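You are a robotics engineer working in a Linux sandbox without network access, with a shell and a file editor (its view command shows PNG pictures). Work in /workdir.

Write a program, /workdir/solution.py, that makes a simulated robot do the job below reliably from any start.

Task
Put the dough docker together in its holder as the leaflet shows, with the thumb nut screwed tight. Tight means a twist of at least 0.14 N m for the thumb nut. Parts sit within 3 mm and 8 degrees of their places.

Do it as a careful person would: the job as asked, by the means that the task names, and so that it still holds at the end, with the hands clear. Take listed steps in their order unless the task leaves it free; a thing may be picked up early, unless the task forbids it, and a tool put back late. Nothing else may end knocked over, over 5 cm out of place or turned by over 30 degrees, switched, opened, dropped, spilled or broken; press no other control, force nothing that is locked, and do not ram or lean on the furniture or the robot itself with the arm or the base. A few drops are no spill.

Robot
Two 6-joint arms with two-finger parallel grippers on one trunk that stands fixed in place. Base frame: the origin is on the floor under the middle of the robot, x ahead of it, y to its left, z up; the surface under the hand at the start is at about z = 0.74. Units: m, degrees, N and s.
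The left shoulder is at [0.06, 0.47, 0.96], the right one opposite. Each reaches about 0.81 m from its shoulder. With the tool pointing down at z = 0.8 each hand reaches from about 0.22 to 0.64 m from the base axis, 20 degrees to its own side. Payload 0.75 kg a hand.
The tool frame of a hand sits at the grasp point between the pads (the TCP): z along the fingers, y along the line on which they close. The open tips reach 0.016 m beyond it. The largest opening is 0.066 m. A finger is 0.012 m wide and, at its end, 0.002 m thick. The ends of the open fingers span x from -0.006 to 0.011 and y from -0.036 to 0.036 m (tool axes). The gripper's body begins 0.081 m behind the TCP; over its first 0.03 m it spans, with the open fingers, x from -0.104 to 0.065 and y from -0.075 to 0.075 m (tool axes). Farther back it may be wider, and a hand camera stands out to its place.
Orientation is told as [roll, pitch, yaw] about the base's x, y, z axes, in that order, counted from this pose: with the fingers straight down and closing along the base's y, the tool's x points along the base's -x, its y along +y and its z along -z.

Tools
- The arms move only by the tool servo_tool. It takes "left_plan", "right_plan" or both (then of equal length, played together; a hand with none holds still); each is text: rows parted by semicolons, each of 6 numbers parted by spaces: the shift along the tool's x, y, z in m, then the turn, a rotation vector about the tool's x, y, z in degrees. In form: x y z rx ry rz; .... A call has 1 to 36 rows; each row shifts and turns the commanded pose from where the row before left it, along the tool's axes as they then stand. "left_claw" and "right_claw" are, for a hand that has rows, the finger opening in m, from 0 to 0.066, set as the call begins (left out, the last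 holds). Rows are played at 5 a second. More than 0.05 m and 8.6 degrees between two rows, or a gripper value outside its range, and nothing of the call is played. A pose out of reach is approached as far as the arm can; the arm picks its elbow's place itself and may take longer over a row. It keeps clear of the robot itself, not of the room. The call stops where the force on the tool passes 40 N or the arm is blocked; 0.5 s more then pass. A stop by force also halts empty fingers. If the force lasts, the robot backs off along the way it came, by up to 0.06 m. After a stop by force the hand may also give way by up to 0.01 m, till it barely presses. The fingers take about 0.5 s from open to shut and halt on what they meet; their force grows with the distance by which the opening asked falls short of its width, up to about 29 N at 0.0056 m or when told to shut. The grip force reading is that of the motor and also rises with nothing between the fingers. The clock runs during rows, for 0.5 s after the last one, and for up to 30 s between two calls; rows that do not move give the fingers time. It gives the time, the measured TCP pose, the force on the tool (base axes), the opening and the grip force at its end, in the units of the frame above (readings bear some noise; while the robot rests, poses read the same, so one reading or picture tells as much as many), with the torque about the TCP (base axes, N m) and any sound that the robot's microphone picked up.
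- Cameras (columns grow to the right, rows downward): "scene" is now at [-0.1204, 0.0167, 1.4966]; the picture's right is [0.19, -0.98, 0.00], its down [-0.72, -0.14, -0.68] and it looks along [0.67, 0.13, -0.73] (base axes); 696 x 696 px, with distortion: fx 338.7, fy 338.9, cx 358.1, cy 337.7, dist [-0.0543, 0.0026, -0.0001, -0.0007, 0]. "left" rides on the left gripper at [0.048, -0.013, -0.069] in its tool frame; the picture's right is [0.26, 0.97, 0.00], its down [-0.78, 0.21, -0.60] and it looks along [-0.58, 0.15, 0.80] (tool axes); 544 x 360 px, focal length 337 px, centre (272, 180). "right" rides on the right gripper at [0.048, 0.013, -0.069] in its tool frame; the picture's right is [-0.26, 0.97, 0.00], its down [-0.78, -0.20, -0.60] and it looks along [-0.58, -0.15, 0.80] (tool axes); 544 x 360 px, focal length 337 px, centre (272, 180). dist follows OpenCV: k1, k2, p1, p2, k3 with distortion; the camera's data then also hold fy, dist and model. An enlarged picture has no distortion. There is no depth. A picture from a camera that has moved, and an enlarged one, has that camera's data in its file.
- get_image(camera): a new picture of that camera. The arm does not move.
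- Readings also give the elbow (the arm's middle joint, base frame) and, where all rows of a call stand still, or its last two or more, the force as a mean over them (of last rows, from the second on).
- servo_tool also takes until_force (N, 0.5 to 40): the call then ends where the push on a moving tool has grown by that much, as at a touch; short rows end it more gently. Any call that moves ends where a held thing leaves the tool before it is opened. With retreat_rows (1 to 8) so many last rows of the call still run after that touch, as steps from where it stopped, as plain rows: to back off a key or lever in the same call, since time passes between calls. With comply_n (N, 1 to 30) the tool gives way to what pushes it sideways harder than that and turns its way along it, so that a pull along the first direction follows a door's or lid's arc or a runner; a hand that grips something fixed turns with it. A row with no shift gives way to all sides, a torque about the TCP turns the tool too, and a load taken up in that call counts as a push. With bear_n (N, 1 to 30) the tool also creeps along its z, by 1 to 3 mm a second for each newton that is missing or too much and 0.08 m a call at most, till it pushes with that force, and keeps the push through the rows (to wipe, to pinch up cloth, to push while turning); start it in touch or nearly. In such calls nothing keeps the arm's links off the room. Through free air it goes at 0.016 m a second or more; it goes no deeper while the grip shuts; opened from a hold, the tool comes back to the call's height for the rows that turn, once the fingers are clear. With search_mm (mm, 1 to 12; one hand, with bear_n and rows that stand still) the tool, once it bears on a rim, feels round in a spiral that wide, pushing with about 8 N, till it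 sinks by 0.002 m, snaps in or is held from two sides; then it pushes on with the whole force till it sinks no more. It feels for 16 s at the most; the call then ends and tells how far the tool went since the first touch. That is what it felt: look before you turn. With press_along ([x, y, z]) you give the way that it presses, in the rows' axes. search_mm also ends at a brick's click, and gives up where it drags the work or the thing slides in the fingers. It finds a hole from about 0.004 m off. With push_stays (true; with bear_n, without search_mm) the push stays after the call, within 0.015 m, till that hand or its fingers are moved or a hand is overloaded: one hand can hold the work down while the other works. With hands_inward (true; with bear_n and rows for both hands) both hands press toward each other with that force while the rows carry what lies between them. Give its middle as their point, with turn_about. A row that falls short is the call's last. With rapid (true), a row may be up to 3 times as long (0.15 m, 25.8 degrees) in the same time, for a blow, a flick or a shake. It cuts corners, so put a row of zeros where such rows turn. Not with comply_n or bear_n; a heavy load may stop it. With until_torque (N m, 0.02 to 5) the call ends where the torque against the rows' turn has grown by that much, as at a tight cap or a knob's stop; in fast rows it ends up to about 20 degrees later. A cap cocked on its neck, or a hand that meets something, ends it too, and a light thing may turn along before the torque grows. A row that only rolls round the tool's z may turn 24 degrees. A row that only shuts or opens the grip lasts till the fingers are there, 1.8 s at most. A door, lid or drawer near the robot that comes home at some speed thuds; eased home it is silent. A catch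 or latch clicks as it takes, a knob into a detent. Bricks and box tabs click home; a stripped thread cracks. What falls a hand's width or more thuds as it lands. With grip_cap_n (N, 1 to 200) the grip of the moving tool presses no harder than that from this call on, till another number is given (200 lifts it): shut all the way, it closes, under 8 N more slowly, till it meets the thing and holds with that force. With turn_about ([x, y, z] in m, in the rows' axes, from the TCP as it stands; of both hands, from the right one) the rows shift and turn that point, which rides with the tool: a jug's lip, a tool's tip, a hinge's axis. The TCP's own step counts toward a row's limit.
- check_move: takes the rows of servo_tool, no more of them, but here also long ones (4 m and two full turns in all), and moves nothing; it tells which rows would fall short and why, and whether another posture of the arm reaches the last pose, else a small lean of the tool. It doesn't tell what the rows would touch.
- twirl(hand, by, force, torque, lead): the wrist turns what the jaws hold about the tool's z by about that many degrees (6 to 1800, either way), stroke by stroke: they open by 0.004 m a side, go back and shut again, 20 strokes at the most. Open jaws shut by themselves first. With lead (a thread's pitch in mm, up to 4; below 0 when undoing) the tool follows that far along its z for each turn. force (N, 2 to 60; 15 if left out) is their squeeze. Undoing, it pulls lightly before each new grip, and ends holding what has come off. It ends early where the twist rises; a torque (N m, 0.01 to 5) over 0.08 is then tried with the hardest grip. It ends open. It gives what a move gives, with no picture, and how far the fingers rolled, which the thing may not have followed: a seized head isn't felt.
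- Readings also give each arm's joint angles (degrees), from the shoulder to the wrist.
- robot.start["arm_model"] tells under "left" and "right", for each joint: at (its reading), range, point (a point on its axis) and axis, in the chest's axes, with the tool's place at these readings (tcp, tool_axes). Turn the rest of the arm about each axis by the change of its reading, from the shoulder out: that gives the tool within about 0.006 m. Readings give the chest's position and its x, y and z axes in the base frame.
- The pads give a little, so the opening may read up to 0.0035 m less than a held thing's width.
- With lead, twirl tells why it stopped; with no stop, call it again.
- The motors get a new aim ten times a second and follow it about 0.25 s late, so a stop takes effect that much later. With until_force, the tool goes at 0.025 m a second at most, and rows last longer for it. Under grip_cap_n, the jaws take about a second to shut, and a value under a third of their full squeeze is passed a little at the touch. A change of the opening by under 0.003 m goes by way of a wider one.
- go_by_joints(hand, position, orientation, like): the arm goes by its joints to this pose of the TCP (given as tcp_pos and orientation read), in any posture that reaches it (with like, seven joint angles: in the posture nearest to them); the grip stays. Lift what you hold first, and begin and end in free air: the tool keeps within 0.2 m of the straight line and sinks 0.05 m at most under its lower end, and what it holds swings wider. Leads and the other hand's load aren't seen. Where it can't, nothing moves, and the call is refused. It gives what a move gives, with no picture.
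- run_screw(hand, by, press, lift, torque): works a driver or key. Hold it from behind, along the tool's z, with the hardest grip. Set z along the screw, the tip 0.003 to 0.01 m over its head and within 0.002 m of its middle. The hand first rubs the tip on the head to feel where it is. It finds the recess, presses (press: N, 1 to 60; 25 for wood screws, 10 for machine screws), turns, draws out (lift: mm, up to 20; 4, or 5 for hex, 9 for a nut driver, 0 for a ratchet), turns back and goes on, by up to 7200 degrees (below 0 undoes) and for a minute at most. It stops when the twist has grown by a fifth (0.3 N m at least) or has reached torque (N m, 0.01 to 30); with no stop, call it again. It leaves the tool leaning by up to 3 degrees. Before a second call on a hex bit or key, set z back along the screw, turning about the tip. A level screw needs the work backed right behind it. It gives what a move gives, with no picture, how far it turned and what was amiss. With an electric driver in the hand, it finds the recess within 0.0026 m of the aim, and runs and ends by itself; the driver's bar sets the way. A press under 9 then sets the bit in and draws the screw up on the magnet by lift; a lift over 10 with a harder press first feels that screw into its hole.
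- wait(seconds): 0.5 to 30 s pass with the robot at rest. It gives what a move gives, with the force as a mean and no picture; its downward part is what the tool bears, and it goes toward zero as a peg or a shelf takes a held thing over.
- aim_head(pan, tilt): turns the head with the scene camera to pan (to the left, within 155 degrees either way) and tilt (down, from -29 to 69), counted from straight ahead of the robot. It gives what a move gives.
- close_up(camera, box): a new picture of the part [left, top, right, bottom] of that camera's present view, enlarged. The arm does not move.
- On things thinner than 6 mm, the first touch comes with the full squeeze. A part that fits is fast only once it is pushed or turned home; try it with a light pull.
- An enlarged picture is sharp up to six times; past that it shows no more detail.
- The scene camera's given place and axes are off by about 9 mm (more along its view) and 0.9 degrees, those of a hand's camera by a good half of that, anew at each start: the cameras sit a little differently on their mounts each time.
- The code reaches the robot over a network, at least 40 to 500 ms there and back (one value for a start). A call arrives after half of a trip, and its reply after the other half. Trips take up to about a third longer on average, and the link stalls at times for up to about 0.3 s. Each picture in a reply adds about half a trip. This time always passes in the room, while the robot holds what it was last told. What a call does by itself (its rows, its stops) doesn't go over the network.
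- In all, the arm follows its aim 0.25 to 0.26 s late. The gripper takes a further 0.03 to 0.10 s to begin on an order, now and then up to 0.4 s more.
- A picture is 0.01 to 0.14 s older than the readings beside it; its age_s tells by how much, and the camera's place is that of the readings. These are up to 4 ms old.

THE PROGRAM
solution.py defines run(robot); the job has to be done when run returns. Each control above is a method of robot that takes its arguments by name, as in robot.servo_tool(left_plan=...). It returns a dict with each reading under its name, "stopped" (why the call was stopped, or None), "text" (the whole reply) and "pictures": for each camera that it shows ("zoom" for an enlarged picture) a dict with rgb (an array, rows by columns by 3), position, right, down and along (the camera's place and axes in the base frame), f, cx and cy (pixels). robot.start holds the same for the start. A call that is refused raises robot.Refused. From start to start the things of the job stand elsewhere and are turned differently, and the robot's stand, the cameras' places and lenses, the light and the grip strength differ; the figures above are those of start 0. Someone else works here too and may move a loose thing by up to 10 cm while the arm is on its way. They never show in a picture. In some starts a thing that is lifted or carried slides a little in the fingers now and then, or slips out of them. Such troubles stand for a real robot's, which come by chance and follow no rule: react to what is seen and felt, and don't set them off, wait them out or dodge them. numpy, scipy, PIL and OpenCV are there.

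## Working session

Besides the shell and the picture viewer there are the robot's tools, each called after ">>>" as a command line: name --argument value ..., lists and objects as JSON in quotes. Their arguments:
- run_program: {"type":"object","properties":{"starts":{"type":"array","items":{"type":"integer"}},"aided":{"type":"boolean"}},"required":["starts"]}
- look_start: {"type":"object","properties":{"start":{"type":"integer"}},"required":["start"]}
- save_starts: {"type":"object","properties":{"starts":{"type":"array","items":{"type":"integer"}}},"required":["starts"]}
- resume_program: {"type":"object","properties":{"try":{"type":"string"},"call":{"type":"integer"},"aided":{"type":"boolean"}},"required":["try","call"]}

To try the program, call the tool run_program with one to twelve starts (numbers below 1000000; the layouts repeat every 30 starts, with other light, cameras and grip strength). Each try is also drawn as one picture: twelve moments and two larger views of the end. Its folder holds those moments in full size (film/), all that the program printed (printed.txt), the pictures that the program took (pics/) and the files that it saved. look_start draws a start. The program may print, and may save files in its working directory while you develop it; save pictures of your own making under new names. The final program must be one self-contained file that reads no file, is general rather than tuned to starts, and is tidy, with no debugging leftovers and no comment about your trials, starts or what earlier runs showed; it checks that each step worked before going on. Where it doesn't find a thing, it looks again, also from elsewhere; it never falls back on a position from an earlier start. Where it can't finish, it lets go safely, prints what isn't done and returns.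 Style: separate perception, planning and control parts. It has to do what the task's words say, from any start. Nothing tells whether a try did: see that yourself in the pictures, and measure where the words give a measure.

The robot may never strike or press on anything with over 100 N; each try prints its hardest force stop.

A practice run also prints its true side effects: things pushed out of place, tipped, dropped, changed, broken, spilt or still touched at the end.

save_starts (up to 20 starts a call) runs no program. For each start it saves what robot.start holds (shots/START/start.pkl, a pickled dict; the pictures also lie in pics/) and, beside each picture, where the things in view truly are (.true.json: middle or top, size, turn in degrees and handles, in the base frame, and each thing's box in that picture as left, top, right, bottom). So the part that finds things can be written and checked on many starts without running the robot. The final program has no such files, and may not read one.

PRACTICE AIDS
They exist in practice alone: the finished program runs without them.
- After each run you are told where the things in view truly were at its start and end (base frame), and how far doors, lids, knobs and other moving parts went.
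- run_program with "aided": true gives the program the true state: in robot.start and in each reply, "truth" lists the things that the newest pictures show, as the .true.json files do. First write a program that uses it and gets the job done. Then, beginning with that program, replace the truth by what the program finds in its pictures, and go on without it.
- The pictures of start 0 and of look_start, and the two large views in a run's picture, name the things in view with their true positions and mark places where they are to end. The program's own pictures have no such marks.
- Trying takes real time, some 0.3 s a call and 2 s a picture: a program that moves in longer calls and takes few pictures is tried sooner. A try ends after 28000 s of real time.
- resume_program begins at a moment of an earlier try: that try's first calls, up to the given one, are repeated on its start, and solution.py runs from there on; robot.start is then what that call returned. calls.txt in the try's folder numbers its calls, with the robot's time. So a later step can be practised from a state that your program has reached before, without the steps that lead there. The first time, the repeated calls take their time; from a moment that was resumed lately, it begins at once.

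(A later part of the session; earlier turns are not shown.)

```bash
cd /workdir; cat dev/src/40_planning.py
```

```text
# ======================================================================================
# Planning: clearance, grasps and paths
# ======================================================================================

def hand_spheres(opening):
    """Spheres that cover the hand, in the tool's frame: rows of x, y, z and radius. The fingers come first."""
    spheres = []
    for side, depth in itertools.product((1, -1), (1.3, 5, 10, 16, 24, 33, 44, 56, 69, 82)):
        radius = (2 + 0.33 * min(depth, 60)) / 2
        rear, front = max(-3.1 - 0.353 * depth, -25), min(6.8 + 0.353 * depth, 33)
        for x in np.linspace(rear + 0.7 * radius, front - 0.7 * radius, 4):
            spheres.append((x, side * (opening / 2 / MM + 0.095 * depth + radius), 16 - depth, radius))
    spheres += [(x, y, z, 6) for x in (-25, 1, 27) for y in np.linspace(-70, 70, 12) for z in (-80, -99)]
    spheres += [(56, -11, -84, 17), (56, 11, -84, 17), (40, 0, -108, 22), (-50, 0, -112, 25), (-90, 0, -120, 37),
                (0, 0, -125, 45), (0, 0, -165, 42), (0, 0, -200, 45)]
    return np.array(spheres) * MM


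FINGER_SPHERES = 80


def load_spheres(load):
    rim = radial(np.arange(12) * 30 * DEG) * (load.kind.radius - load.kind.height / 2)
    return np.c_[load.pose.out(rim), np.full(12, load.kind.height / 2)]


def tool_axes(heading, tilt):
    """The fingers close level; a positive tilt leans the hand so that its camera comes over what it holds."""
    return rot_z(heading) @ rot_y(tilt) @ TOOL_DOWN


def grasp_pose(kind, middle, axes):
    """The tool's pose that puts the pads on an upright part with the fingertips just above its foot.

    A leaning pad takes a flat part above its lower corner, where it reaches down farthest.
    """
    sine, cosine = axes[..., 2, 0], -axes[..., 2, 2]
    aside = (0 if kind is NUT else -2.4 * MM) * np.clip(sine / 0.2, -1, 1)
    tips = (3.5 if kind is NUT else 1.5) * MM + 5 * MM * np.abs(sine) + aside * sine
    on_pad = FINGER_END + aside[..., None] * EX - ((kind.height / 2 - tips) / cosine)[..., None] * UP
    return Pose(middle - (axes @ on_pad[..., None])[..., 0], axes)


def touch_lead(kind, direction):
    """Where a fingertip goes, from a part's middle, to move it that way: into its bore, or else behind it."""
    return 2 * MM * UP - (kind.radius + 9 * MM) * direction if kind is NUT else (kind.height / 2 - 2 * MM) * UP


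def grasp_opening(kind):
    return min(2 * kind.radius + 13 * MM, FULL_OPENING)


@dataclass
class Grasp:
    """How to take a part or put it down: the hand comes from `back` beyond a point just above it."""
    hand: str
    heading: float
    tilt: float
    back: np.ndarray
    cost: float


@dataclass
class Station:
    """How the hand stands at the axle; with the nut it turns clockwise from there by `stroke`."""
    heading: float
    tilt: float
    stroke: float
    cost: float


@dataclass
class Drag:
    """How to move a part along the table by `shift`, with one corner of an open finger `lead` from its middle."""
    hand: str
    axes: np.ndarray
    corner: np.ndarray
    lead: np.ndarray
    back: np.ndarray
    shift: np.ndarray
    cost: float

    def pose(self, part):
        return Pose(part.pose.p + self.lead - self.axes @ self.corner, self.axes)


class Planner:
    """Plans for one arm among the solids that it is given."""

    LOW = vec(-110, -60, 18, -150, 17, -168) * DEG
    HIGH = vec(110, 79.5, 158, 150, 122, 168) * DEG
    HEADINGS = np.arange(72) * 5 * DEG
    TILTS = np.arange(-45, 41, 5) * DEG
    THREADING_TILTS = np.arange(10, 41, 5) * DEG
    SCREWING_TILTS = np.arange(-40, 21, 5) * DEG

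    def __init__(self, hand, kinematics, camera_mount):
        self.hand, self.kinematics, self.camera_mount = hand, kinematics, camera_mount
        foot = kinematics.shoulder * vec(1, 1, 0)
        self.body = [DECK, Solid.post(foot, 0.112, 0.92), Solid.post(foot, 0.075, 1.03)]
        self.random = np.random.default_rng(0)
        self.failures = []

    def strain(self, q):
        """How awkward a posture is: infinite beyond the limits, high near a stretched elbow or a straight wrist."""
        allowed = ((q > self.LOW) & (q < self.HIGH)).all(-1)
        room = np.minimum(q - self.LOW, self.HIGH - q) / (vec(10, 6, 30, 40, 20, 16) * DEG)
        return np.where(allowed, (np.maximum(1 - room, 0) ** 2).sum(-1) * 2, np.inf)

    def clearance(self, q, spheres, solids, tips_down=False):
        """The least room around the hand and forearm, less what the hand's true place may be off."""
        elbow, wrist, tool = self.kinematics.links(q)
        forearm = wrist[:, None] + vec(0.2, 0.4, 0.6, 0.8)[:, None] * (elbow - wrist)[:, None]
        points = np.concatenate([spheres[:, :3] @ tool.R.swapaxes(1, 2) + tool.p[:, None], forearm], 1)
        doubt = MM + 0.06 * np.minimum(np.linalg.norm(spheres[:, :3] - FINGER_END, axis=1), 0.13)
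        radii = np.r_[spheres[:, 3] + doubt, [0.05] * 4]
        room = (points[..., 2] - TABLE_Z - radii)[:, FINGER_SPHERES if tips_down else 0:].min(1)
        flat = points.reshape(-1, 3)
        columns = np.ascontiguousarray(flat.T, np.float32)
        reach = np.tile(radii + AMPLE_ROOM, len(q)).astype(np.float32)
        room = np.minimum(room, AMPLE_ROOM)
        for solid in solids + self.body:
            low, high = solid.bounds
            near = np.flatnonzero((columns[2] - reach < high[2]) & (columns[0] - reach < high[0]) & (columns[0] + reach > low[0]))
            near = near[(columns[1, near] - reach[near] < high[1]) & (columns[1, near] + reach[near] > low[1])]
            np.minimum.at(room, near // len(radii), solid.distance(flat[near]) - radii[near % len(radii)])
        return room

    def pose_costs(self, poses, spheres, solids, tips_down=False, live=None, spare=0.0):
        """The cost of each of an array of tool poses; infinite where the arm can't take it."""
        q = self.kinematics.inverse(poses)
        cost = self.strain(q)
        if live is not None:
            cost[~live] = np.inf
        valid = np.isfinite(cost)
        if valid.any():
            room = self.clearance(q[valid], spheres, solids, tips_down)
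            cost[valid] += np.where(room > 0, 5 * np.exp((spare - np.abs(room)) / (4 * MM)), np.inf)
        return cost

    def sight_costs(self, poses, part, solids, live):
        """A cost for each pose from which the hand's camera would see the part badly."""
        axes = poses.R[live]
        eye = poses.p[live] + axes @ self.camera_mount.p
        local = ((part.pose.p - eye)[:, None] @ axes @ self.camera_mount.R)[:, 0]
        outside = ((np.abs(local[:, :2]) + part.kind.radius + 6 * MM) / local[:, 2:] - FIELD_OF_VIEW).max(1)
        shares = np.linspace(0.15, 0.8, 9)
        points = eye[:, None] + shares[:, None] * (part.pose.p - eye)[:, None]
        near = [solid for solid in solids if solid.distance(part.pose.p.copy()) < 0.13] or solids
        gaps = np.min([solid.distance(points) for solid in near], 0)
        cost = np.zeros(len(live))
        cost[live] = 20 * np.maximum(outside, 0) + 3 * np.clip(1 - gaps / (shares * part.kind.radius), 0, 2).max(1) ** 2
        return cost

    def failure_costs(self, place, headings):
        """A cost for the headings that have failed at that place."""
        return sum(2.0 * (np.abs(wrap(headings - heading)) < 25 * DEG) for spot, heading in self.failures if norm(spot - place) < 25 * MM)

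    def approaches(self, near, part, spheres, solids, live):
        """For each of an array of poses, the best way back from it to a roomy place, and that way's cost."""
        backs = HOVER * unit(np.vstack([UP] + [UP + lean * radial(np.arange(0, 360, 40) * DEG) for lean in (0.45, 1.2)]))
        index = np.flatnonzero(live)
        axes = np.repeat(near.R[index], len(backs), 0)
        halfway, hover = [Pose((near.p[index, None] + share * backs).reshape(-1, 3), axes) for share in (0.4, 1)]
        costs = self.pose_costs(halfway, spheres, solids)
        costs = np.maximum(costs, self.pose_costs(hover, spheres, solids, live=np.isfinite(costs), spare=HOVER_ROOM))
        costs = (costs + self.sight_costs(hover, part, solids, np.isfinite(costs))).reshape(len(index), len(backs))
        costs += 1 - backs[:, 2] / HOVER + np.abs(near.R[index, :, 1] @ backs.T) / HOVER
        choice, cost = np.zeros(len(live), int), np.full(len(live), np.inf)
        choice[index], cost[index] = costs.argmin(1), costs.min(1) / 2
        return backs[choice], cost

    def grasp_costs(self, part, axes, solids):
        """For an array of tool axes: the poses just above the part, and the cost of taking it from each."""
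        at = grasp_pose(part.kind, part.pose.p, axes)
        near, spheres = at.shifted(near_rise(part.kind) * UP), hand_spheres(grasp_opening(part.kind))
        cost = self.pose_costs(at, spheres, solids, True)
        cost = np.maximum(cost, self.pose_costs(near, spheres, solids, True, np.isfinite(cost)))
        return near, cost + self.sight_costs(near, part, solids, np.isfinite(cost))

    def squared(self, wheel, grasp, solids):
        """The grasp, turned as far as there is room so that each pad meets one of the wheel's pins head-on."""
        headings = grasp.heading + np.arange(-24, 25, 2) * DEG
        cost = self.grasp_costs(wheel, tool_axes(headings, np.full(len(headings), grasp.tilt)), solids)[1]
        cost += (wrap(headings - wheel.pose.yaw, WHEEL.period) / (5 * DEG)) ** 2 + np.abs(headings - grasp.heading)
        return replace(grasp, heading=headings[cost.argmin()]) if np.isfinite(cost.min()) else grasp

    def grasps(self, part, solids, tilts):
        """The best way to take a part at each tilt."""
        heading, tilt = [x.ravel() for x in np.meshgrid(self.HEADINGS, tilts)]
        near, cost = self.grasp_costs(part, tool_axes(heading, tilt), solids)
        cost += self.failure_costs(part.pose.p, heading)
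        runner_up = np.sort(cost.reshape(len(tilts), -1), 1)[:, 1].repeat(len(self.HEADINGS))
        spheres = hand_spheres(grasp_opening(part.kind))
        backs, extra = self.approaches(near, part, spheres, solids, np.isfinite(cost) & (cost <= runner_up))
        cost = cost + extra
        best = [min(np.flatnonzero(tilt == t), key=cost.__getitem__) for t in tilts]
        return [Grasp(self.hand, heading[i], tilt[i], backs[i], cost[i]) for i in best if np.isfinite(cost[i])]

    def reach_costs(self, kind, places, tilts):
        """For each place, the least strain with which the hand gets there, whatever may stand in its way."""
        heading, tilt = [x.ravel() for x in np.meshgrid(self.HEADINGS[::3], tilts)]
        at = grasp_pose(kind, places[:, None], tool_axes(heading, tilt))
        return self.strain(self.kinematics.inverse(Pose(at.p, np.broadcast_to(at.R, at.p.shape + (3,))))).min(1)

    def station(self, kind, tilt, tip, headings):
        """The best of the headings for putting a part over the axle, and for guiding it down or turning it."""
        def costs(turned, drop):
            at = grasp_pose(kind, tip + (kind.height / 2 - drop) * UP, tool_axes(headings - turned, np.full(len(headings), tilt)))
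            q = self.kinematics.inverse(at)
            return self.strain(q) + 0.2 * np.abs(q[:, 3])

        stations = []
        leaning = ((tilt - (0 if kind is NUT else 20 * DEG)) / ((28 if kind is NUT else 18) * DEG)) ** 2
        for stroke, extra in ((180 * DEG, 0), (135 * DEG, 0.3), (90 * DEG, 1), (70 * DEG, 4)) if kind is NUT else ((0, 0),):
            poses = [(0, -0.025)] + ([(t, 0.005) for t in np.linspace(-12 * DEG, stroke, 12)] if stroke else [(0, 0), (0, GUIDED)])
            each = np.array([costs(*pose) for pose in poses])
            cost = (each.mean(0) + each.max(0)) / 2 + extra + leaning + self.failure_costs(tip, headings)
            stations.append(Station(headings[cost.argmin()], tilt, stroke, cost.min()))
        return min(stations, key=lambda station: station.cost)

    def touches(self, part, lead, side, solids):
        """Ways to set a corner of one open finger so far from the part's middle, as drags of no length."""
        spheres, top = hand_spheres(FULL_OPENING), part.pose.p + lead
        solids = solids + [part.solid] * (part.kind is NUT)
        angles = self.random.uniform((-180, -55, -55), (180, 55, 55), (4000, 3)) * DEG
        for spread in (10, 5, 2.5, 0):
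            axes = rot_z(angles[:, 0]) @ rot_axis(angles[:, 1], 1, 2) @ rot_y(angles[:, 2]) @ TOOL_DOWN
            rises = axes[:, 2]
            corners = FINGER_END + side * (FULL_OPENING / 2 + MM) * EY - 4.9 * MM * np.sign(rises[:, :1]) * EX
            pointed = (np.abs(rises[:, 0]) > 0.2) & (side * rises[:, 1] < 0.04) & (rises[:, 2] < -0.5)
            at = Pose(top - (axes @ corners[..., None])[..., 0], axes)
            cost = self.pose_costs(at, spheres - vec(0, 0, 0, spread * MM), solids, True, pointed, spread * MM)
            cost += self.sight_costs(at, part, solids, np.isfinite(cost)) / 2
            if spread:
                best = angles[np.argsort(cost)[:60]]
                angles = np.vstack([best + self.random.normal(size=best.shape) * spread * DEG * (k > 0) for k in range(10)])
        near = at.shifted(touch_rise(part.kind) * UP)
        cost = np.maximum(cost, self.pose_costs(near, spheres, solids, True, np.isfinite(cost)))
        backs, extra = self.approaches(near, part, spheres, solids, np.isfinite(cost) & (cost <= np.sort(cost)[50]))
        cost = cost + extra
        return [Drag(self.hand, axes[i], corners[i], lead, backs[i], np.zeros(3), cost[i])
                for i in np.argsort(cost)[:100] if np.isfinite(cost[i])]

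    def drag(self, part, touches, shift, solids):
        """The best of the touches for drawing a part by that shift and leaving it there, or None."""
        if not touches:
            return None
        at = Pose(np.array([t.pose(part).p for t in touches]), np.array([t.axes for t in touches]))
        worst = np.zeros(len(touches))
        for offset in [shift + HOVER / 2 * UP] + list(np.linspace(shift, 0 * shift, int(norm(shift) / 0.015) + 2)):
            worst = np.maximum(worst, self.pose_costs(at.shifted(offset), hand_spheres(FULL_OPENING), solids, True, np.isfinite(worst)))
        return cheapest(replace(touch, shift=shift, cost=(touch.cost + cost) / 2) for touch, cost in zip(touches, worst))

    def guided_depth(self, seat, room, solids):
        """How far, up to `room`, the hand can go down the axle with a part."""
        depths = np.linspace(min(room, GUIDED), 18 * MM, 8)
        poses = Pose(seat.p - depths[:, None] * UP, np.broadcast_to(seat.R, (8, 3, 3)))
        q = self.kinematics.inverse(poses)
        clear = (self.clearance(q, hand_spheres(FULL_OPENING), solids) > MM) & np.isfinite(self.strain(q))
        return depths[clear.argmax() if clear.any() else -1]

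    def within_reach(self, pose):
        """The pose, leant about the fingertips as little as keeps the elbow bent."""
        pivot = pose.out(FINGER_END)
        for _ in range(16):
            q = self.kinematics.inverse(pose)
            if q[2] > self.LOW[2] - 2 * DEG and q[1] < self.HIGH[1]:
                break
            pose = pose.turned(turn(0.5 * DEG * unit(np.cross(self.kinematics.shoulder - pivot, pose.axis))), pivot)
        return pose

    def lookouts(self, middle, solids):
        """Tool poses, well above all things, from which the hand's camera looks down around that point."""
        count = 2500
        places = middle * vec(1, 1, 0) + self.random.uniform((-0.2, -0.25, 1.0), (0.2, 0.25, 1.03), (count, 3))
        poses = Pose(places, tool_axes(self.random.uniform(0, 360, count) * DEG, self.random.uniform(-10, 35, count) * DEG))
        costs = self.pose_costs(poses, hand_spheres(FULL_OPENING) + vec(0, 0, 0, 15 * MM), solids)
        return [Pose(poses.p[i], poses.R[i]) for i in np.flatnonzero(costs < 0.5)[:250]]

    def is_free(self, a, b, spheres, solids, room):
        count = int(np.abs((b - a) * vec(0.7, 0.7, 0.5, 0.25, 0.25, 0.13)).sum() / 0.012) + 2
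        return self.clearance(np.linspace(a, b, count), spheres, solids).min() > room

    def route(self, start, goal, spheres, solids):
        """Joint waypoints of a clear way from start to goal, or None."""
        ends = self.clearance(np.array([start, goal]), spheres, solids)
        rooms = np.minimum(ends - 1.5 * MM, TRAVEL_ROOM)
        if self.is_free(start, goal, spheres, solids, TRAVEL_ROOM):
            return [start, goal]
        exits = [self.way_out(q, spheres, solids, room) for q, room in zip((start, goal), rooms)]
        if None in exits:
            return None
        middle = self.connect(exits[0][-1], exits[1][-1], spheres, solids)
        return middle and exits[0][:-1] + middle + exits[1][-2::-1]

    def way_out(self, q, spheres, solids, room):
        """Waypoints from a narrow place to one with room to travel, climbing the clearance."""
        way = [q]
        for _ in range(14):
            here = self.clearance(way[-1][None], spheres, solids)[0]
            if here > TRAVEL_ROOM + 4 * MM:
                return way
            steps = way[-1] + self.random.normal(size=(60, 6)) * vec(1, 1, 1.5, 3, 3, 4) * DEG
            steps = steps[((steps > np.minimum(self.LOW, q)) & (steps < np.maximum(self.HIGH, q))).all(1)]
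            for i in np.argsort(-self.clearance(steps, spheres, solids))[:5]:
                if self.is_free(way[-1], steps[i], spheres, solids, room):
                    way.append(steps[i])
                    break
        return None

    def connect(self, a, b, spheres, solids):
        """The shortest of some clear ways between two roomy postures, by way of raised ones."""
        def length(way):
            return np.abs(np.diff(way, axis=0) / JOINT_SPEEDS).max(1).sum()

        def raised(q, spread):
            step = self.random.normal(size=6) * vec(8, 8, 10, 10, 10, 15) * spread * DEG
            return np.clip(q + step - vec(0, 1, 0.4, 0, -0.6, 0) * self.random.uniform(3, 30) * DEG, self.LOW, self.HIGH)

        for spread in (0.3, 1, 2):
            ways = [[a, b]] + [[a, raised(a + self.random.uniform() * (b - a), spread), b] for _ in range(25)]
            ways += [[a, raised(a, spread), raised(b, spread), b] for _ in range(40)]
            for way in sorted(ways, key=length):
                if all(self.is_free(p, q, spheres, solids, TRAVEL_ROOM) for p, q in zip(way, way[1:])):
                    return way
        return None


HOVER = 45 * MM
HOVER_ROOM = 4 * MM
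GUIDED = 70 * MM
FIELD_OF_VIEW = vec(0.8, 0.53)
TRAVEL_ROOM = 18 * MM
AMPLE_ROOM = 26 * MM
JOINT_SPEEDS = vec(22, 22, 28, 40, 40, 40) * DEG


def near_rise(kind):
    """How far above the grasp the fingertips clear the part's top."""
    return kind.height + 4 * MM


def touch_rise(kind):
    """The same above the place from which a fingertip moves the part."""
    return (13 if kind is NUT else 8) * MM
```

```bash
cd /workdir; cat dev/src/42_strategy.py dev/src/54_survey.py dev/src/60_job.py
```

```text
# ---- Choosing what to do next ----------------------------------------------------------

@dataclass
class Transfer:
    """Take a part from the table to the axle."""
    part: Part
    grasp: Grasp
    station: Station
    cost: float


@dataclass
class Relay:
    """Take a part to a handier spot on the table."""
    part: Part
    grasp: Grasp
    spot: np.ndarray
    placing: Grasp
    cost: float


class Strategy:
    """Chooses the part, the hand and the way. Parts that lie awkwardly are moved while the axle is still bare."""

    DETOUR = 2.5

    def __init__(self, world, planners):
        self.world, self.planners = world, planners
        self._stations = {}

    def stations(self, planner, kind):
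        """The usable station at each tilt. All wheels are to end with their pins in line."""
        headings = self.world.holder.yaw + np.arange(12) * kind.period if kind is WHEEL else planner.HEADINGS
        key = (planner.hand, len(planner.failures), kind, *np.round(self.world.tip, 3))
        if key not in self._stations:
            tilts = planner.SCREWING_TILTS if kind is NUT else planner.THREADING_TILTS
            stations = [planner.station(kind, tilt, self.world.tip, headings) for tilt in tilts]
            self._stations[key] = {station.tilt: station for station in stations if np.isfinite(station.cost)}
        return self._stations[key]

    def transfers(self, part, solids):
        found = []
        for planner in self.planners.values():
            stations = self.stations(planner, part.kind)
            for grasp in planner.grasps(part, solids, list(stations)) if stations else ():
                found.append(Transfer(part, grasp, stations[grasp.tilt], grasp.cost + stations[grasp.tilt].cost))
        return found

    def transfer_cost(self, part, solids):
        """By how much the best transfer of a part is worse than that of one that lies ideally."""
        ideal = min(s.cost for planner in self.planners.values() for s in self.stations(planner, part.kind).values())
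        return min([transfer.cost for transfer in self.transfers(part, solids)] + [np.inf]) - ideal

    def lifts(self, part, solids):
        """All ways to take the part up, the best first."""
        grasps = [g for planner in self.planners.values() for g in planner.grasps(part, solids, planner.TILTS)]
        return sorted(grasps, key=lambda grasp: grasp.cost + (grasp.tilt / (50 * DEG)) ** 2)

    def free_spots(self, part, room):
        """Places on the table with so much room around the part, the nearest first."""
        world = self.world
        x, y = np.meshgrid(np.arange(0.25, world.leaflet.p[0], 0.02), world.holder.p[1] + np.arange(-0.34, 0.3, 0.02))
        spots = np.c_[x.ravel(), y.ravel(), np.full(x.size, TABLE_Z + part.kind.height / 2)]
        gaps = np.min([solid.distance(spots) for solid in world.solids(part)], 0)
        spots = spots[gaps > part.kind.radius + room]
        return spots[np.argsort(np.linalg.norm(spots - part.pose.p, axis=1))]

    def handy(self, kind, spots):
        """Which spots lie well within the reach of a hand that also gets to the axle."""
        costs = [planner.reach_costs(kind, spots, [tilt]) + station.cost
                 for planner in self.planners.values() for tilt, station in self.stations(planner, kind).items()]
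        return np.min(costs, 0) < np.min(costs) + 0.8

    def relay_with(self, part, grasp):
        """Where to put down a part that is held with that grasp, or None."""
        planner, world = self.planners[grasp.hand], self.world
        spots = self.free_spots(part, 30 * MM)
        strain = planner.reach_costs(part.kind, spots, [grasp.tilt])
        spots = spots[self.handy(part.kind, spots) & (strain < strain.min() + 1.5)]
        relays = []
        for spot in spots[::len(spots) // 12 + 1]:
            placed = Part(part.kind, Pose(spot))
            for placing in planner.grasps(placed, world.solids(part), [grasp.tilt]):
                onward = self.transfer_cost(placed, world.solids(part, len(STACK)))
                relays.append(Relay(part, grasp, spot, placing, grasp.cost + placing.cost / 2 + onward))
            if relays and relays[-1].cost < grasp.cost + 0.7:
                break
        return cheapest(relays)

    def relay(self, part):
        lifts = self.lifts(part, self.world.solids(part))
        return next(filter(None, (self.relay_with(part, grasp) for grasp in lifts[:4])), None)

    def drag(self, part):
        """A way to draw the part along the table to where it can be taken up, or None."""
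        world, kind = self.world, part.kind
        solids = world.solids(part)

        @cache
        def touches(planner, *lead):
            return [touch for side in (1, -1) for touch in planner.touches(part, vec(*lead), side, solids)]

        drags = []
        for direction in radial(np.arange(24) * 15 * DEG):
            way = part.pose.p + np.arange(0, 0.24, 0.01)[:, None] * direction
            gaps = np.min([solid.distance(way + 3 * MM * UP) for solid in solids], 0) - kind.radius
            blocked = np.flatnonzero(gaps < np.minimum(gaps[0] + (np.arange(len(way)) - 1) * MM, 4 * MM))
            for spot in way[4:min([len(way), *blocked]):3]:
                drag = cheapest(planner.drag(part, touches(planner, *touch_lead(kind, direction)), spot - part.pose.p, solids)
                                for planner in self.planners.values())
                if drag is None:
                    break
                lifts = self.lifts(Part(kind, Pose(spot)), solids)
                if lifts:
                    drags.append(replace(drag, cost=drag.cost + lifts[0].cost + 8 * norm(drag.shift)))
                    if lifts[0].cost < 1:
                        break
        return cheapest(drags)

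    def tidying(self, part):
        """A relay or a drag that makes the part easier to bring to the axle, or None."""
        direct = self.transfer_cost(part, self.world.solids(part, len(STACK)))
        if direct < self.DETOUR + 1:
            return None
        relay = self.relay(part)
        bound = min(direct, relay.cost + self.DETOUR) if relay else direct
        drag = self.drag(part) if bound > 3 * self.DETOUR else None
        if drag and drag.cost + self.DETOUR < bound:
            return drag
        return relay if bound < direct else None

    def next_transfer(self, hand):
        """The best transfer of the kind of part that comes next; the hand that is at work is preferred."""
        parts = [part for part in self.world.parts if part.kind is ASSEMBLY[self.world.count]]
        transfers = [transfer for part in parts for transfer in self.transfers(part, self.world.solids(part))]
        return min(transfers, key=lambda transfer: transfer.cost - 0.5 * (transfer.grasp.hand == hand), default=None)


def cheapest(plans):
    return min((plan for plan in plans if plan and np.isfinite(plan.cost)), key=lambda plan: plan.cost, default=None)


# ---- Looking over the table ----------------------------------------------------------------

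class Surveyor:
    """Fills the world with what the head's camera and the hands' cameras show."""

    def __init__(self, link, world, hands):
        self.world, self.hands = world, hands
        self.scene = SceneCamera(link)

    def work(self, hand):
        """Get the other arm out of this one's way."""
        for other in self.hands.values():
            if other is not hand:
                other.park()
        return hand

    def find_holder(self):
        for pan in (0, 25, -25):
            self.scene.aim(pan * DEG)
            whole = self.scene.whole()
            guesses = holder_guesses(whole)
            fit = fit_holder(whole, guesses, 12 * MM, 0.015) if guesses else None
            note("holder", fit and (round(fit.support, 2), mm(fit.pose.p)))  #DEV
            if fit and fit.support > 0.6:
                return fit.pose
        raise Trouble("the holder is not to be seen")

    def anchor(self):
        """Find the holder and the leaflet, and bring the head's camera into line with the arms' readings."""
        world, scene = self.world, self.scene
        scene.correction, world.holder = ORIGIN, None
        rough = self.find_holder()
        scene.aim(np.arctan2(rough.p[1], rough.p[0] + 0.1))
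        whole = scene.whole()
        view = scene.close(whole, whole.project(rough.out(vec(80, 0, 80) * MM)), 0.16 * whole.scale(rough.p))
        seen, leaflet = fit_holder(view, [rough], 15 * MM, 0.012), fit_leaflet(whole, rough)
        note("anchor", round(seen.support, 2), round(leaflet.support, 2))  #DEV
        if seen.support < 0.6 or leaflet.support < 0.6:
            raise Trouble("the holder or its leaflet can't be made out")
        world.holder, world.leaflet = on_table(view, seen.pose), on_table(whole, leaflet.pose)
        try:
            place = self.holder_by_hand()
        except Trouble:
            world.holder = None
            raise
        world.holder = Pose(vec(*place[:2], TABLE_Z), world.holder.R)
        scene.correction = world.holder @ seen.pose.inverse()
        whole.pose = scene.correction @ whole.pose
        world.leaflet = on_table(whole, scene.correction @ leaflet.pose)
        note("holder", mm(world.holder.p), dg(world.holder.yaw), "leaflet", mm(world.leaflet.p), dg(world.leaflet.yaw))  #DEV

    def holder_by_hand(self):
        """The holder's place as a hand finds it from above."""
        holder = self.world.holder
        marks = holder.out(vec(*itertools.product((-60, 80, 220), (-60, 60), (0,)), (0, 0, 193)) * MM)
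        options = sorted(self.lookouts(holder.p), key=lambda option: norm((option[1].p - holder.p)[:2])
                         - in_sight(option[0].camera.outlook(option[1]), marks).mean())
        for hand, pose in options[:30:10]:
            self.work(hand).travel(pose, FULL_OPENING)
            seen = self.holder_in(hand.camera.whole())
            if seen:
                return hand.camera.trued(seen.p, seen.axis)
        raise Trouble("no hand finds the holder")

    def holder_in(self, view):
        """The holder's pose in a hand camera's view, or None."""
        holder = self.world.holder
        if in_sight(view, holder.out(vec((0, 0, 0), (80, 0, 0), (160, 0, 0)) * MM)).sum() < 2:
            return None
        guesses = [Pose(holder.p + k * UP, holder.R @ rot_z(yaw * DEG)) for k in (0, -0.015, 0.015) for yaw in (0, -5, 5)]
        fit = fit_holder(view, guesses, 0.06, 0.06)
        note("   holder by hand", round(fit.support, 2), fit.pose and (mm(fit.pose.p), dg(fit.pose.axis[:2])))  #DEV
        show("holder", view, holder_shape, fit.pose, behind_fingers, "%.2f" % fit.support)  #DEV
        return fit.pose if fit.support > 0.63 else None

    def lookouts(self, middle):
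        return [(hand, pose) for hand in self.hands.values() for pose in hand.planner.lookouts(middle, self.world.solids())]

    def table_points(self):
        """Places on the table at which a loose part may lie."""
        world = self.world
        x, y = np.meshgrid(np.arange(0.2, 0.78, 0.015), world.holder.p[1] + np.arange(-0.42, 0.39, 0.015))
        points = np.c_[x.ravel(), y.ravel(), np.full(x.size, TABLE_Z + 8 * MM)]
        return points[np.min([solid.distance(points) for solid in world.fixtures()], 0) > 12 * MM]

    def survey(self):
        """Find the missing parts: first with the head's camera, then with a hand's where that could not see."""
        world = self.world
        self.work(None)
        if world.holder is None:
            self.anchor()
            self.work(None)
        whole, points, hiding = self.scene.whole(), self.table_points(), world.fixtures() + [DECK]
        known, world.parts = world.parts, []
        world.enter(distinct([item for view in self.scene.tiles(whole, points) for item in spot_parts(view, world.fixtures())]))
        world.enter([part for part in known if not clearly_seen(whole, part.pose.p[None], hiding)[0]])
        doubt = np.where(clearly_seen(whole, points, hiding), 0.03, 1.0)
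        doubt *= np.exp(-np.maximum(np.linalg.norm(points - world.holder.p, axis=1) - 0.2, 0) / 0.15)
        for _ in range(8):
            note("survey", *[world.missing(kind) for kind in KINDS])  #DEV
            if world.complete:
                return
            self.search(points, doubt)

    def search(self, points, doubt):
        """Look with a hand from where most of the doubtful places show, and lower the doubt about those."""
        world, hiding = self.world, self.world.fixtures() + [DECK]
        likeliest = np.argsort(-doubt * self.hands["left"].planner.random.uniform(0.5, 1, len(doubt)))[:200]
        options = self.lookouts(points[likeliest[0]]) + self.lookouts(world.holder.p)[::3]
        hand, pose = max(options, key=lambda o: doubt[likeliest] @ in_sight(o[0].camera.outlook(o[1]), points[likeliest], hiding))
        self.work(hand).travel(pose, FULL_OPENING)
        view = hand.camera.whole()
        seen = self.holder_in(view)
        if seen:
            view.pose, view.tool = [world.holder @ seen.inverse() @ pose for pose in (view.pose, view.tool)]
        parts = distinct(spot_parts(view, world.fixtures()))
        offsets = [known.pose.p - part.pose.p for part in parts for known in world.parts
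                   if known.kind is part.kind and norm(known.pose.p - part.pose.p) < 30 * MM]
        offset = np.median(offsets, 0) if offsets and not seen else 0
        world.enter([Part(part.kind, part.pose.shifted(offset)) for part in parts])
        doubt[clearly_seen(view, points, hiding)] *= 0.05


def clearly_seen(view, points, solids):
    """Which places show in the view with enough around them to make out a part."""
    return np.all([in_sight(view, points + 18 * MM * offset, solids) for offset in (0, EX, -EX, EY, -EY)], 0)


# ======================================================================================
# The job
# ======================================================================================

class Job:
    """Takes one step after another, and looks over the table anew whenever one has not worked out."""

    MOST_TROUBLES = 8

    def __init__(self, robot):
        self.link = Link(robot)
        self.world = World()
        self.hands = {name: Hand(self.link, name, self.world) for name in HANDS}
        self.surveyor = Surveyor(self.link, self.world, self.hands)
        self.strategy = Strategy(self.world, {name: hand.planner for name, hand in self.hands.items()})
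        self.last_hand = self.driver = None
        self.prepared = self.tight = False
        self.setbacks = (Trouble, robot.Refused)

    def hand(self, name):
        self.last_hand = name
        return self.surveyor.work(self.hands[name])

    def prepare(self):
        """Park the arms, and find each camera's place on its hand against a plain background."""
        for hand in self.hands.values():
            hand.arm.synchronise()
            calibrated = hand.camera.calibrate()
            hand.park()
            if not calibrated and not hand.camera.calibrate():
                raise Trouble(f"the {hand.name} camera does not show the fingers")
        self.prepared = True

    def step(self):
        for part in self.world.parts:
            move = self.strategy.tidying(part)
            note("tidy", part.kind.name, mm(part.pose.p), type(move).__name__, round(move.cost, 1), mm(move.shift if isinstance(move, Drag) else move.spot)) if move else None  #DEV
            if isinstance(move, Drag):
                return self.hand(move.hand).drag(part, move)
            if isinstance(move, Relay):
                self.hand(move.grasp.hand).take(part, move.grasp)
                return self.hand(move.grasp.hand).put_down(move.spot, move.placing)
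        transfer = self.strategy.next_transfer(self.last_hand)
        if transfer is None:
            raise Trouble(f"there is no {ASSEMBLY[self.world.count].name} to be had")
        hand, station, kind = self.hand(transfer.grasp.hand), transfer.station, transfer.part.kind
        note("=== part", self.world.count, kind.name, mm(transfer.part.pose.p), hand.name, "heading", dg(transfer.grasp.heading), "tilt", dg(station.tilt), "station", dg(station.heading), dg(station.stroke), "cost", round(transfer.cost, 1))  #DEV
        if kind is NUT:
            self.driver = NutDriver(hand, station)
            hand.take(transfer.part, transfer.grasp)
            return self.driver.start()
        tip = hand.sight_axle(kind, station.heading, station.tilt)
        hand.take(transfer.part, transfer.grasp)
        hand.thread(tip, station)

    def empty_hands(self):
        for hand in self.hands.values():
            if hand.load and hand.still_holds():
                part = Part(hand.load.kind, hand.arm.pose @ hand.load.pose)
                relay = self.strategy.relay_with(part, replace(hand.grasp, cost=0))
                if relay is None:
                    raise Trouble(f"there is no place to put the {part.kind.name} down")
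                hand.put_down(relay.spot, relay.placing)
            hand.load = None

    def advance(self):
        if not self.prepared:
            return self.prepare()
        if self.world.count == len(ASSEMBLY):
            self.driver.screw()
            self.tight = True
            return
        self.empty_hands()
        if not self.world.complete:
            self.surveyor.survey()
        self.step()

    def do(self):
        """Work till the nut is tight, or till one step has failed too often."""
        troubles, reached = 0, 0
        while not self.tight:
            try:
                self.advance()
            except self.setbacks as trouble:
                note("TROUBLE", trouble)  #DEV
                troubles = troubles + 1 if self.world.count <= reached else 1
                reached = max(reached, self.world.count)
                if troubles == self.MOST_TROUBLES:
                    raise

    def withdraw(self):
        """Put down whatever is held and take both hands clear of the work."""
        with suppress(*self.setbacks):
            if self.world.count == len(ASSEMBLY):
                self.driver.leave()
            self.empty_hands()
        for hand in self.hands.values():
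            for _ in range(3):
                with suppress(*self.setbacks):
                    hand.park()

    def remainder(self):
        """What is still to do, in words."""
        left = [kind.name for kind in ASSEMBLY[self.world.count:]]
        return (f"put on the {', '.join(left)}; " if left else "") + "tighten the thumb nut"


def run(robot):
    job = Job(robot)
    try:
        job.do()
        print("Done: the docker is put together and its thumb nut is tight.")
    except job.setbacks as trouble:
        print(f"Not done, as {trouble}. Still to do: {job.remainder()}.")
    job.withdraw()
```

```bash
cd /workdir; cat dev/mock.py dev/harness.py
```

```text
"""mock.py LAYOUTS [-v]: kinematic mock of the robot, perfect perception; finds logic errors, planning failures, tight clearances."""
import sys,glob,pickle,json,time
args=[a for a in sys.argv[1:] if not a.startswith('-')]; VERB='-v' in sys.argv
exec(''.join(open(f).read() for f in sorted(glob.glob('/workdir/dev/src/*.py'))))
np.set_printoptions(precision=4, suppress=True, linewidth=200); cv2.setNumThreads(1)
def mm(v): return np.round(np.asarray(v) / MM, 1)
def dg(v): return np.round(np.asarray(v) / DEG, 1)
def show(*a,**k): pass
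def note(*a):
    if VERB or str(a[0]).startswith(('TROUBLE','STOP','!!')): print('[%4d %6.1f]'%(M.n,M.t),*a,flush=True)
LEAF={0:(215,-13,-4),1:(210,49,1),2:(222,-15,0),3:(200,-52,1),4:(218,-43,1),5:(193,15,3),6:(215,11,0),7:(212,-5,5),8:(190,52,0),9:(207,-148,8),17:(215,-60,0)}
class Mock:
    class Refused(Exception): pass
    def __init__(s,k):
        s.start=S=pickle.load(open(f'/workdir/shots/{k}/start.pkl','rb'))
        T=json.load(open(f'/workdir/shots/{k}/pics/000_scene.true.json'))['things'];F=[t for t in T if t['name']=='docker frame'][0]['centre']
        H=Pose(vec(F[0],F[1]+.096,.74),rot_z(-90*DEG));l=LEAF.get(k,(205,0,0))
        s.W=World(H,Pose(H.p+vec(l[0],l[1],0)*MM,rot_z(l[2]*DEG)),[Part(kd,Pose(vec(*t['centre']),rot_z(t['yaw']*DEG))) for t in T for kd in KINDS if kd.name==t['name']])
        for kd in KINDS:
            while s.W.missing(kd)>0:
                p=Part(kd,Pose(H.p+vec(*np.random.uniform((-.15,-.25),(.1,.25)),kd.height/2)))
                if min(x.distance(p.pose.p.copy()) for x in s.W.solids())>kd.radius+.03: s.W.parts.append(p)
        s.r=dict(S);s.n=0;s.t=0;s.pics=0;s.K={h:Kinematics(S['arm_model'][h],vec(*S['chest position'])) for h in HANDS}
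        s.cmd={h:s.pose(h) for h in HANDS};s.q={h:s.K[h].inverse(s.cmd[h]) for h in HANDS};s.held={h:None for h in HANDS};s.stack=[];s.drag=None;s.worst=1;s.turns=0
    def pose(s,h): return Pose(vec(*s.r[h+'_tcp_pos']),Rotation.from_euler('xyz',s.r[h+'_orientation'],degrees=True).as_matrix()@TOOL_DOWN)
    def move(s,h):
        c=s.K[h].inverse(s.cmd[h]);old=s.pose(h)
        reach=norm((s.cmd[h].p-s.K[h].shoulder)[:2])
        f=vec(.17,-.2,.25,.2,.15,.2)*DEG;b=vec(-.17,-.3-4.45*reach,-.55,-.2,-.45,-.2)*DEG
        s.q[h]=np.clip(s.q[h],c-f,c-b);p=s.K[h].forward(s.q[h])
        if c[2]<3*DEG or c[1]>83*DEG or abs(c[5])>175*DEG or abs(c[3])>170*DEG: note('!! limit',h,dg(c))
        s.r[h+'_force']=[0,0,0]
        if s.held[h]:
            pen=TABLE_Z+s.held[h][0].kind.height/2-(p@s.held[h][1]).p[2]
            if pen>0: p=p.shifted(pen*UP);s.r[h+'_force']=[0,0,pen*1700]
        s.r[h+'_tcp_pos']=p.p.tolist();s.r[h+'_orientation']=Rotation.from_matrix(p.R@TOOL_DOWN).as_euler('xyz',degrees=True).tolist()
        if s.held[h]:
            part=s.held[h][0];part.pose=p@s.held[h][1]
            if part.kind is NUT and norm((part.pose.p-s.W.tip)[:2])<.003 and part.foot[2]<s.W.tip[2]:
                s.turns-=wrap((p@old.inverse()).yaw)/2/np.pi;part.pose=Pose(s.W.tip+(8.5-1.25*min(s.turns,6))*MM*UP,part.pose.R)
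        sp=hand_spheres(s.r[h+'_width']);pts=p.out(sp[:,:3])
        for part in s.W.parts:
            if s.held[h] and part is s.held[h][0]: continue
            for side in (1,-1):
              for e in (1,-1):
                c=FINGER_END+side*(FULL_OPENING/2+MM)*EY+e*4.9*MM*EX
                if norm((old.out(c)-part.pose.p)[:2])<(17 if part.kind is NUT else 3)*MM and old.out(c)[2]<part.pose.p[2]+part.kind.height/2-2*MM and s.r[h+'_width']>.06: part.pose=part.pose.shifted((p.out(c)-old.out(c))*vec(1,1,0))
        room=min((x.distance(pts)-sp[:,3]).min() for x in s.W.fixtures(max(len(s.stack)-1,0)))
        if room<0: note('!! hand in fixture',h,mm(room),mm(p.p))
        s.worst=min(s.worst,room)
    def reply(s):
        s.n+=1;s.t+=.3;return dict(s.r,time=s.t,stopped=None,text='',pictures={})
    def go_by_joints(s,hand,position,orientation,like=None):
        s.cmd[hand]=Pose(vec(*position),Rotation.from_euler('xyz',orientation,degrees=True).as_matrix()@TOOL_DOWN);s.move(hand);s.t+=1;return s.reply()
    def wait(s,seconds): s.t+=seconds;return s.reply()
    def servo_tool(s,**k):
        for h in HANDS:
            if h+'_plan' not in k: continue
            if h+'_claw' in k:
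                w=k[h+'_claw'];p=s.pose(h)
                if w<.01:
                    for part in s.W.parts+s.stack:
                        if norm(p.into(part.pose.p)-vec(.002,0,.011))<.012 and not s.held[h]: s.held[h]=(part,p.inverse()@part.pose)
                    w=s.held[h][0].kind.grip_width-.001 if s.held[h] else 0
                elif s.held[h]:
                    part=s.held[h][0];s.held[h]=None
                    if norm((part.pose.p-s.W.tip)[:2])<.002:
                        if part in s.W.parts: s.W.parts.remove(part);s.stack.append(part)
                        if part.kind is not NUT: part.pose=Pose(s.W.holder.p+(stack_height(len(s.stack))-part.kind.height/2)*UP,part.pose.R)
                    else:
                        note('put',mm(part.foot));part.pose=Pose(vec(*part.pose.p[:2],TABLE_Z+part.kind.height/2),rot_z(part.pose.yaw))
                s.r[h+'_width']=w
            rows=k[h+'_plan'].split(';');assert len(rows)<=36
            for row in rows:
                x=np.array(row.split(),float);assert norm(x[:3])<=.05 and norm(x[3:])<=8.6,x
                s.cmd[h]=s.cmd[h]@Pose(x[:3],turn(x[3:]*DEG));s.move(h);s.t+=.2
                s.r[h+'_torque']=[0,0,.35*(s.turns>6 and bool(s.held[h]))]
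            s.t+=.5
        return s.reply()
def _locate(self,kind,guess,doubt,yaw_known=True,hidden=None):
    M.pics+=1;M.t+=.4
    c=[p for p in M.W.parts+M.stack if p.kind is kind and norm(p.pose.p-guess.p)<doubt*1.3]
    if not c: return None
    p=min(c,key=lambda p:norm(p.pose.p-guess.p)).pose
    o=self.outlook(self.arm.pose);px=o.project(p.p)
    if not o.shows(px,kind.radius*o.scale(p.p)*.5): note('!! out of view',kind.name,px)
    return p
def _tip(self,guess,doubt,bare):
    M.pics+=1;M.t+=.4;o=self.outlook(self.arm.pose);px=o.project(M.W.tip)
    if not o.shows(px,20): note('!! tip out of view',px)
    return Pose(M.W.tip)
def _survey(self):
    self.work(None);w=self.world;w.holder,w.leaflet=M.W.holder,M.W.leaflet;self.work(None)
    w.parts=[Part(p.kind,p.pose.shifted(np.random.normal(size=3)*vec(3,3,0)*MM)) for p in M.W.parts];M.t+=25;M.pics+=15
HandCamera.locate,HandCamera.locate_tip,HandCamera.calibrate,Surveyor.survey=_locate,_tip,lambda s:True,_survey
if __name__=='__main__':
  for k in map(int,args):
    np.random.seed(k);M=Mock(k);t0=time.time()
    try: run(M)
    except Trouble as e: print('FAILED',e)
    print(k,'stack',len(M.stack),'turns',round(M.turns,1),'calls',M.n,'pics',M.pics,'sim',round(M.t),'cpu',round(time.time()-t0),'least room',mm(M.worst),flush=True)


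# ---- DEV HARNESS ----
import pickle, glob, os, time as _time
np.set_printoptions(precision=4, suppress=True, linewidth=200)
cv2.setNumThreads(1)
_T = {"n": 0, "t": 0.0, "out": None, "truth": [], "arms": {}, "cmd": {}}
def note(*a):
    f = _T["out"] or open("trace.txt", "a")
    print(f"[{_T['n']:4d} {_T['t']:6.1f}]", *a, file=f, flush=True)
def mm(v): return np.round(np.asarray(v) / MM, 1)
def dg(v): return np.round(np.asarray(v) / DEG, 1)
def show(*a, **k): pass
_arm_init = Arm.__init__
def _registered(self, link, hand):
    _arm_init(self, link, hand); _T["arms"][hand] = self
Arm.__init__ = _registered
def _records(run_dir):
    f = open(run_dir + "/replies.pkl", "rb")
    while True:
        try: yield pickle.load(f)
        except EOFError: return
def _decoded(r):
    return {**r, "pictures": {c: {**p, "rgb": cv2.imdecode(p["rgb"], 1)} for c, p in r["pictures"].items()}}
def _track(name, k, r):
    """Follow the recorded command, so that changed code resumes with the true one."""
    def pose(p, o): return Pose(vec(*p), Rotation.from_euler("xyz", o, degrees=True).as_matrix() @ TOOL_DOWN)
    for h, arm in _T["arms"].items():
        if name == "go_by_joints" and k["hand"] == h: _T["cmd"][h] = pose(k["position"], k["orientation"])
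        elif name == "servo_tool" and h + "_plan" in k and h in _T["cmd"]:
            for row in k[h + "_plan"].split(";"):
                x = np.array(row.split(), float); _T["cmd"][h] = _T["cmd"][h] @ Pose(x[:3], turn(x[3:] * DEG))
            if r["stopped"] or "out of reach" in r["text"]: _T["cmd"][h] = pose(r[h + "_tcp_pos"], r[h + "_orientation"])
        else: continue
        arm.command = arm.kinematics.inverse(_T["cmd"][h])
class Recorder:
    def __init__(s, robot):
        s.robot, s.start, s.Refused = robot, robot.start, robot.Refused
        s.f = open("replies.pkl", "wb"); s.upto = 0
        if RESUME:
            s.old = _records(sorted(glob.glob("/workdir/runs/%s*" % RESUME[0]))[0]); s.upto = RESUME[1]
            s.start = _decoded(next(s.old)[2]); s.old_names = [e[0] for e in _records(sorted(glob.glob("/workdir/runs/%s*" % RESUME[0]))[0])][1:]
        s.keep("start", {}, s.start)
    def keep(s, name, args, r):
        e = dict(r); e["pictures"] = {c: {**p, "rgb": cv2.imencode(".png", np.asarray(p["rgb"]))[1]} for c, p in r.get("pictures", {}).items()}
        pickle.dump((name, args, e), s.f); s.f.flush()
        if r.get("truth"): _T["truth"] = r["truth"]
    def __getattr__(s, name):
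        def call(**k):
            _T["n"] += 1
            if _T["n"] <= s.upto:
                e = next(s.old); assert e[0] == name, ("DIVERGED", _T["n"], e[0], name)
                if isinstance(e[2], str):
                    pickle.dump(e, s.f); raise s.Refused(e[2])
                r, k = _decoded(e[2]), e[1]; _track(name, k, r)
            else:
                try: r = getattr(s.robot, name)(**k)
                except s.Refused as x:
                    pickle.dump((name, k, "refused: %s" % x), s.f); note("REFUSED", name, x); raise
            _T["t"] = r.get("time", _T["t"]); s.keep(name, k, r)
            for l in r["text"].split("\n"):
                if l.startswith("heard"): note(l)
            if name == "close_up" and r.get("truth") and "nut" in _T.get("watch", "nut"):
                for t in r["truth"]:
                    if t["name"] == "thumb nut" and t["centre"][2] > 0.85: note("      true nut", t["centre"], t["yaw"], t["tilt"], {k: v for k, v in t.items() if k not in ("name", "centre", "yaw", "tilt", "size", "box", "foot_top_z")})
            return r
        return call
_run = run
def run(robot):
    _run(Recorder(robot))

Job.MOST_TROUBLES = 5
```

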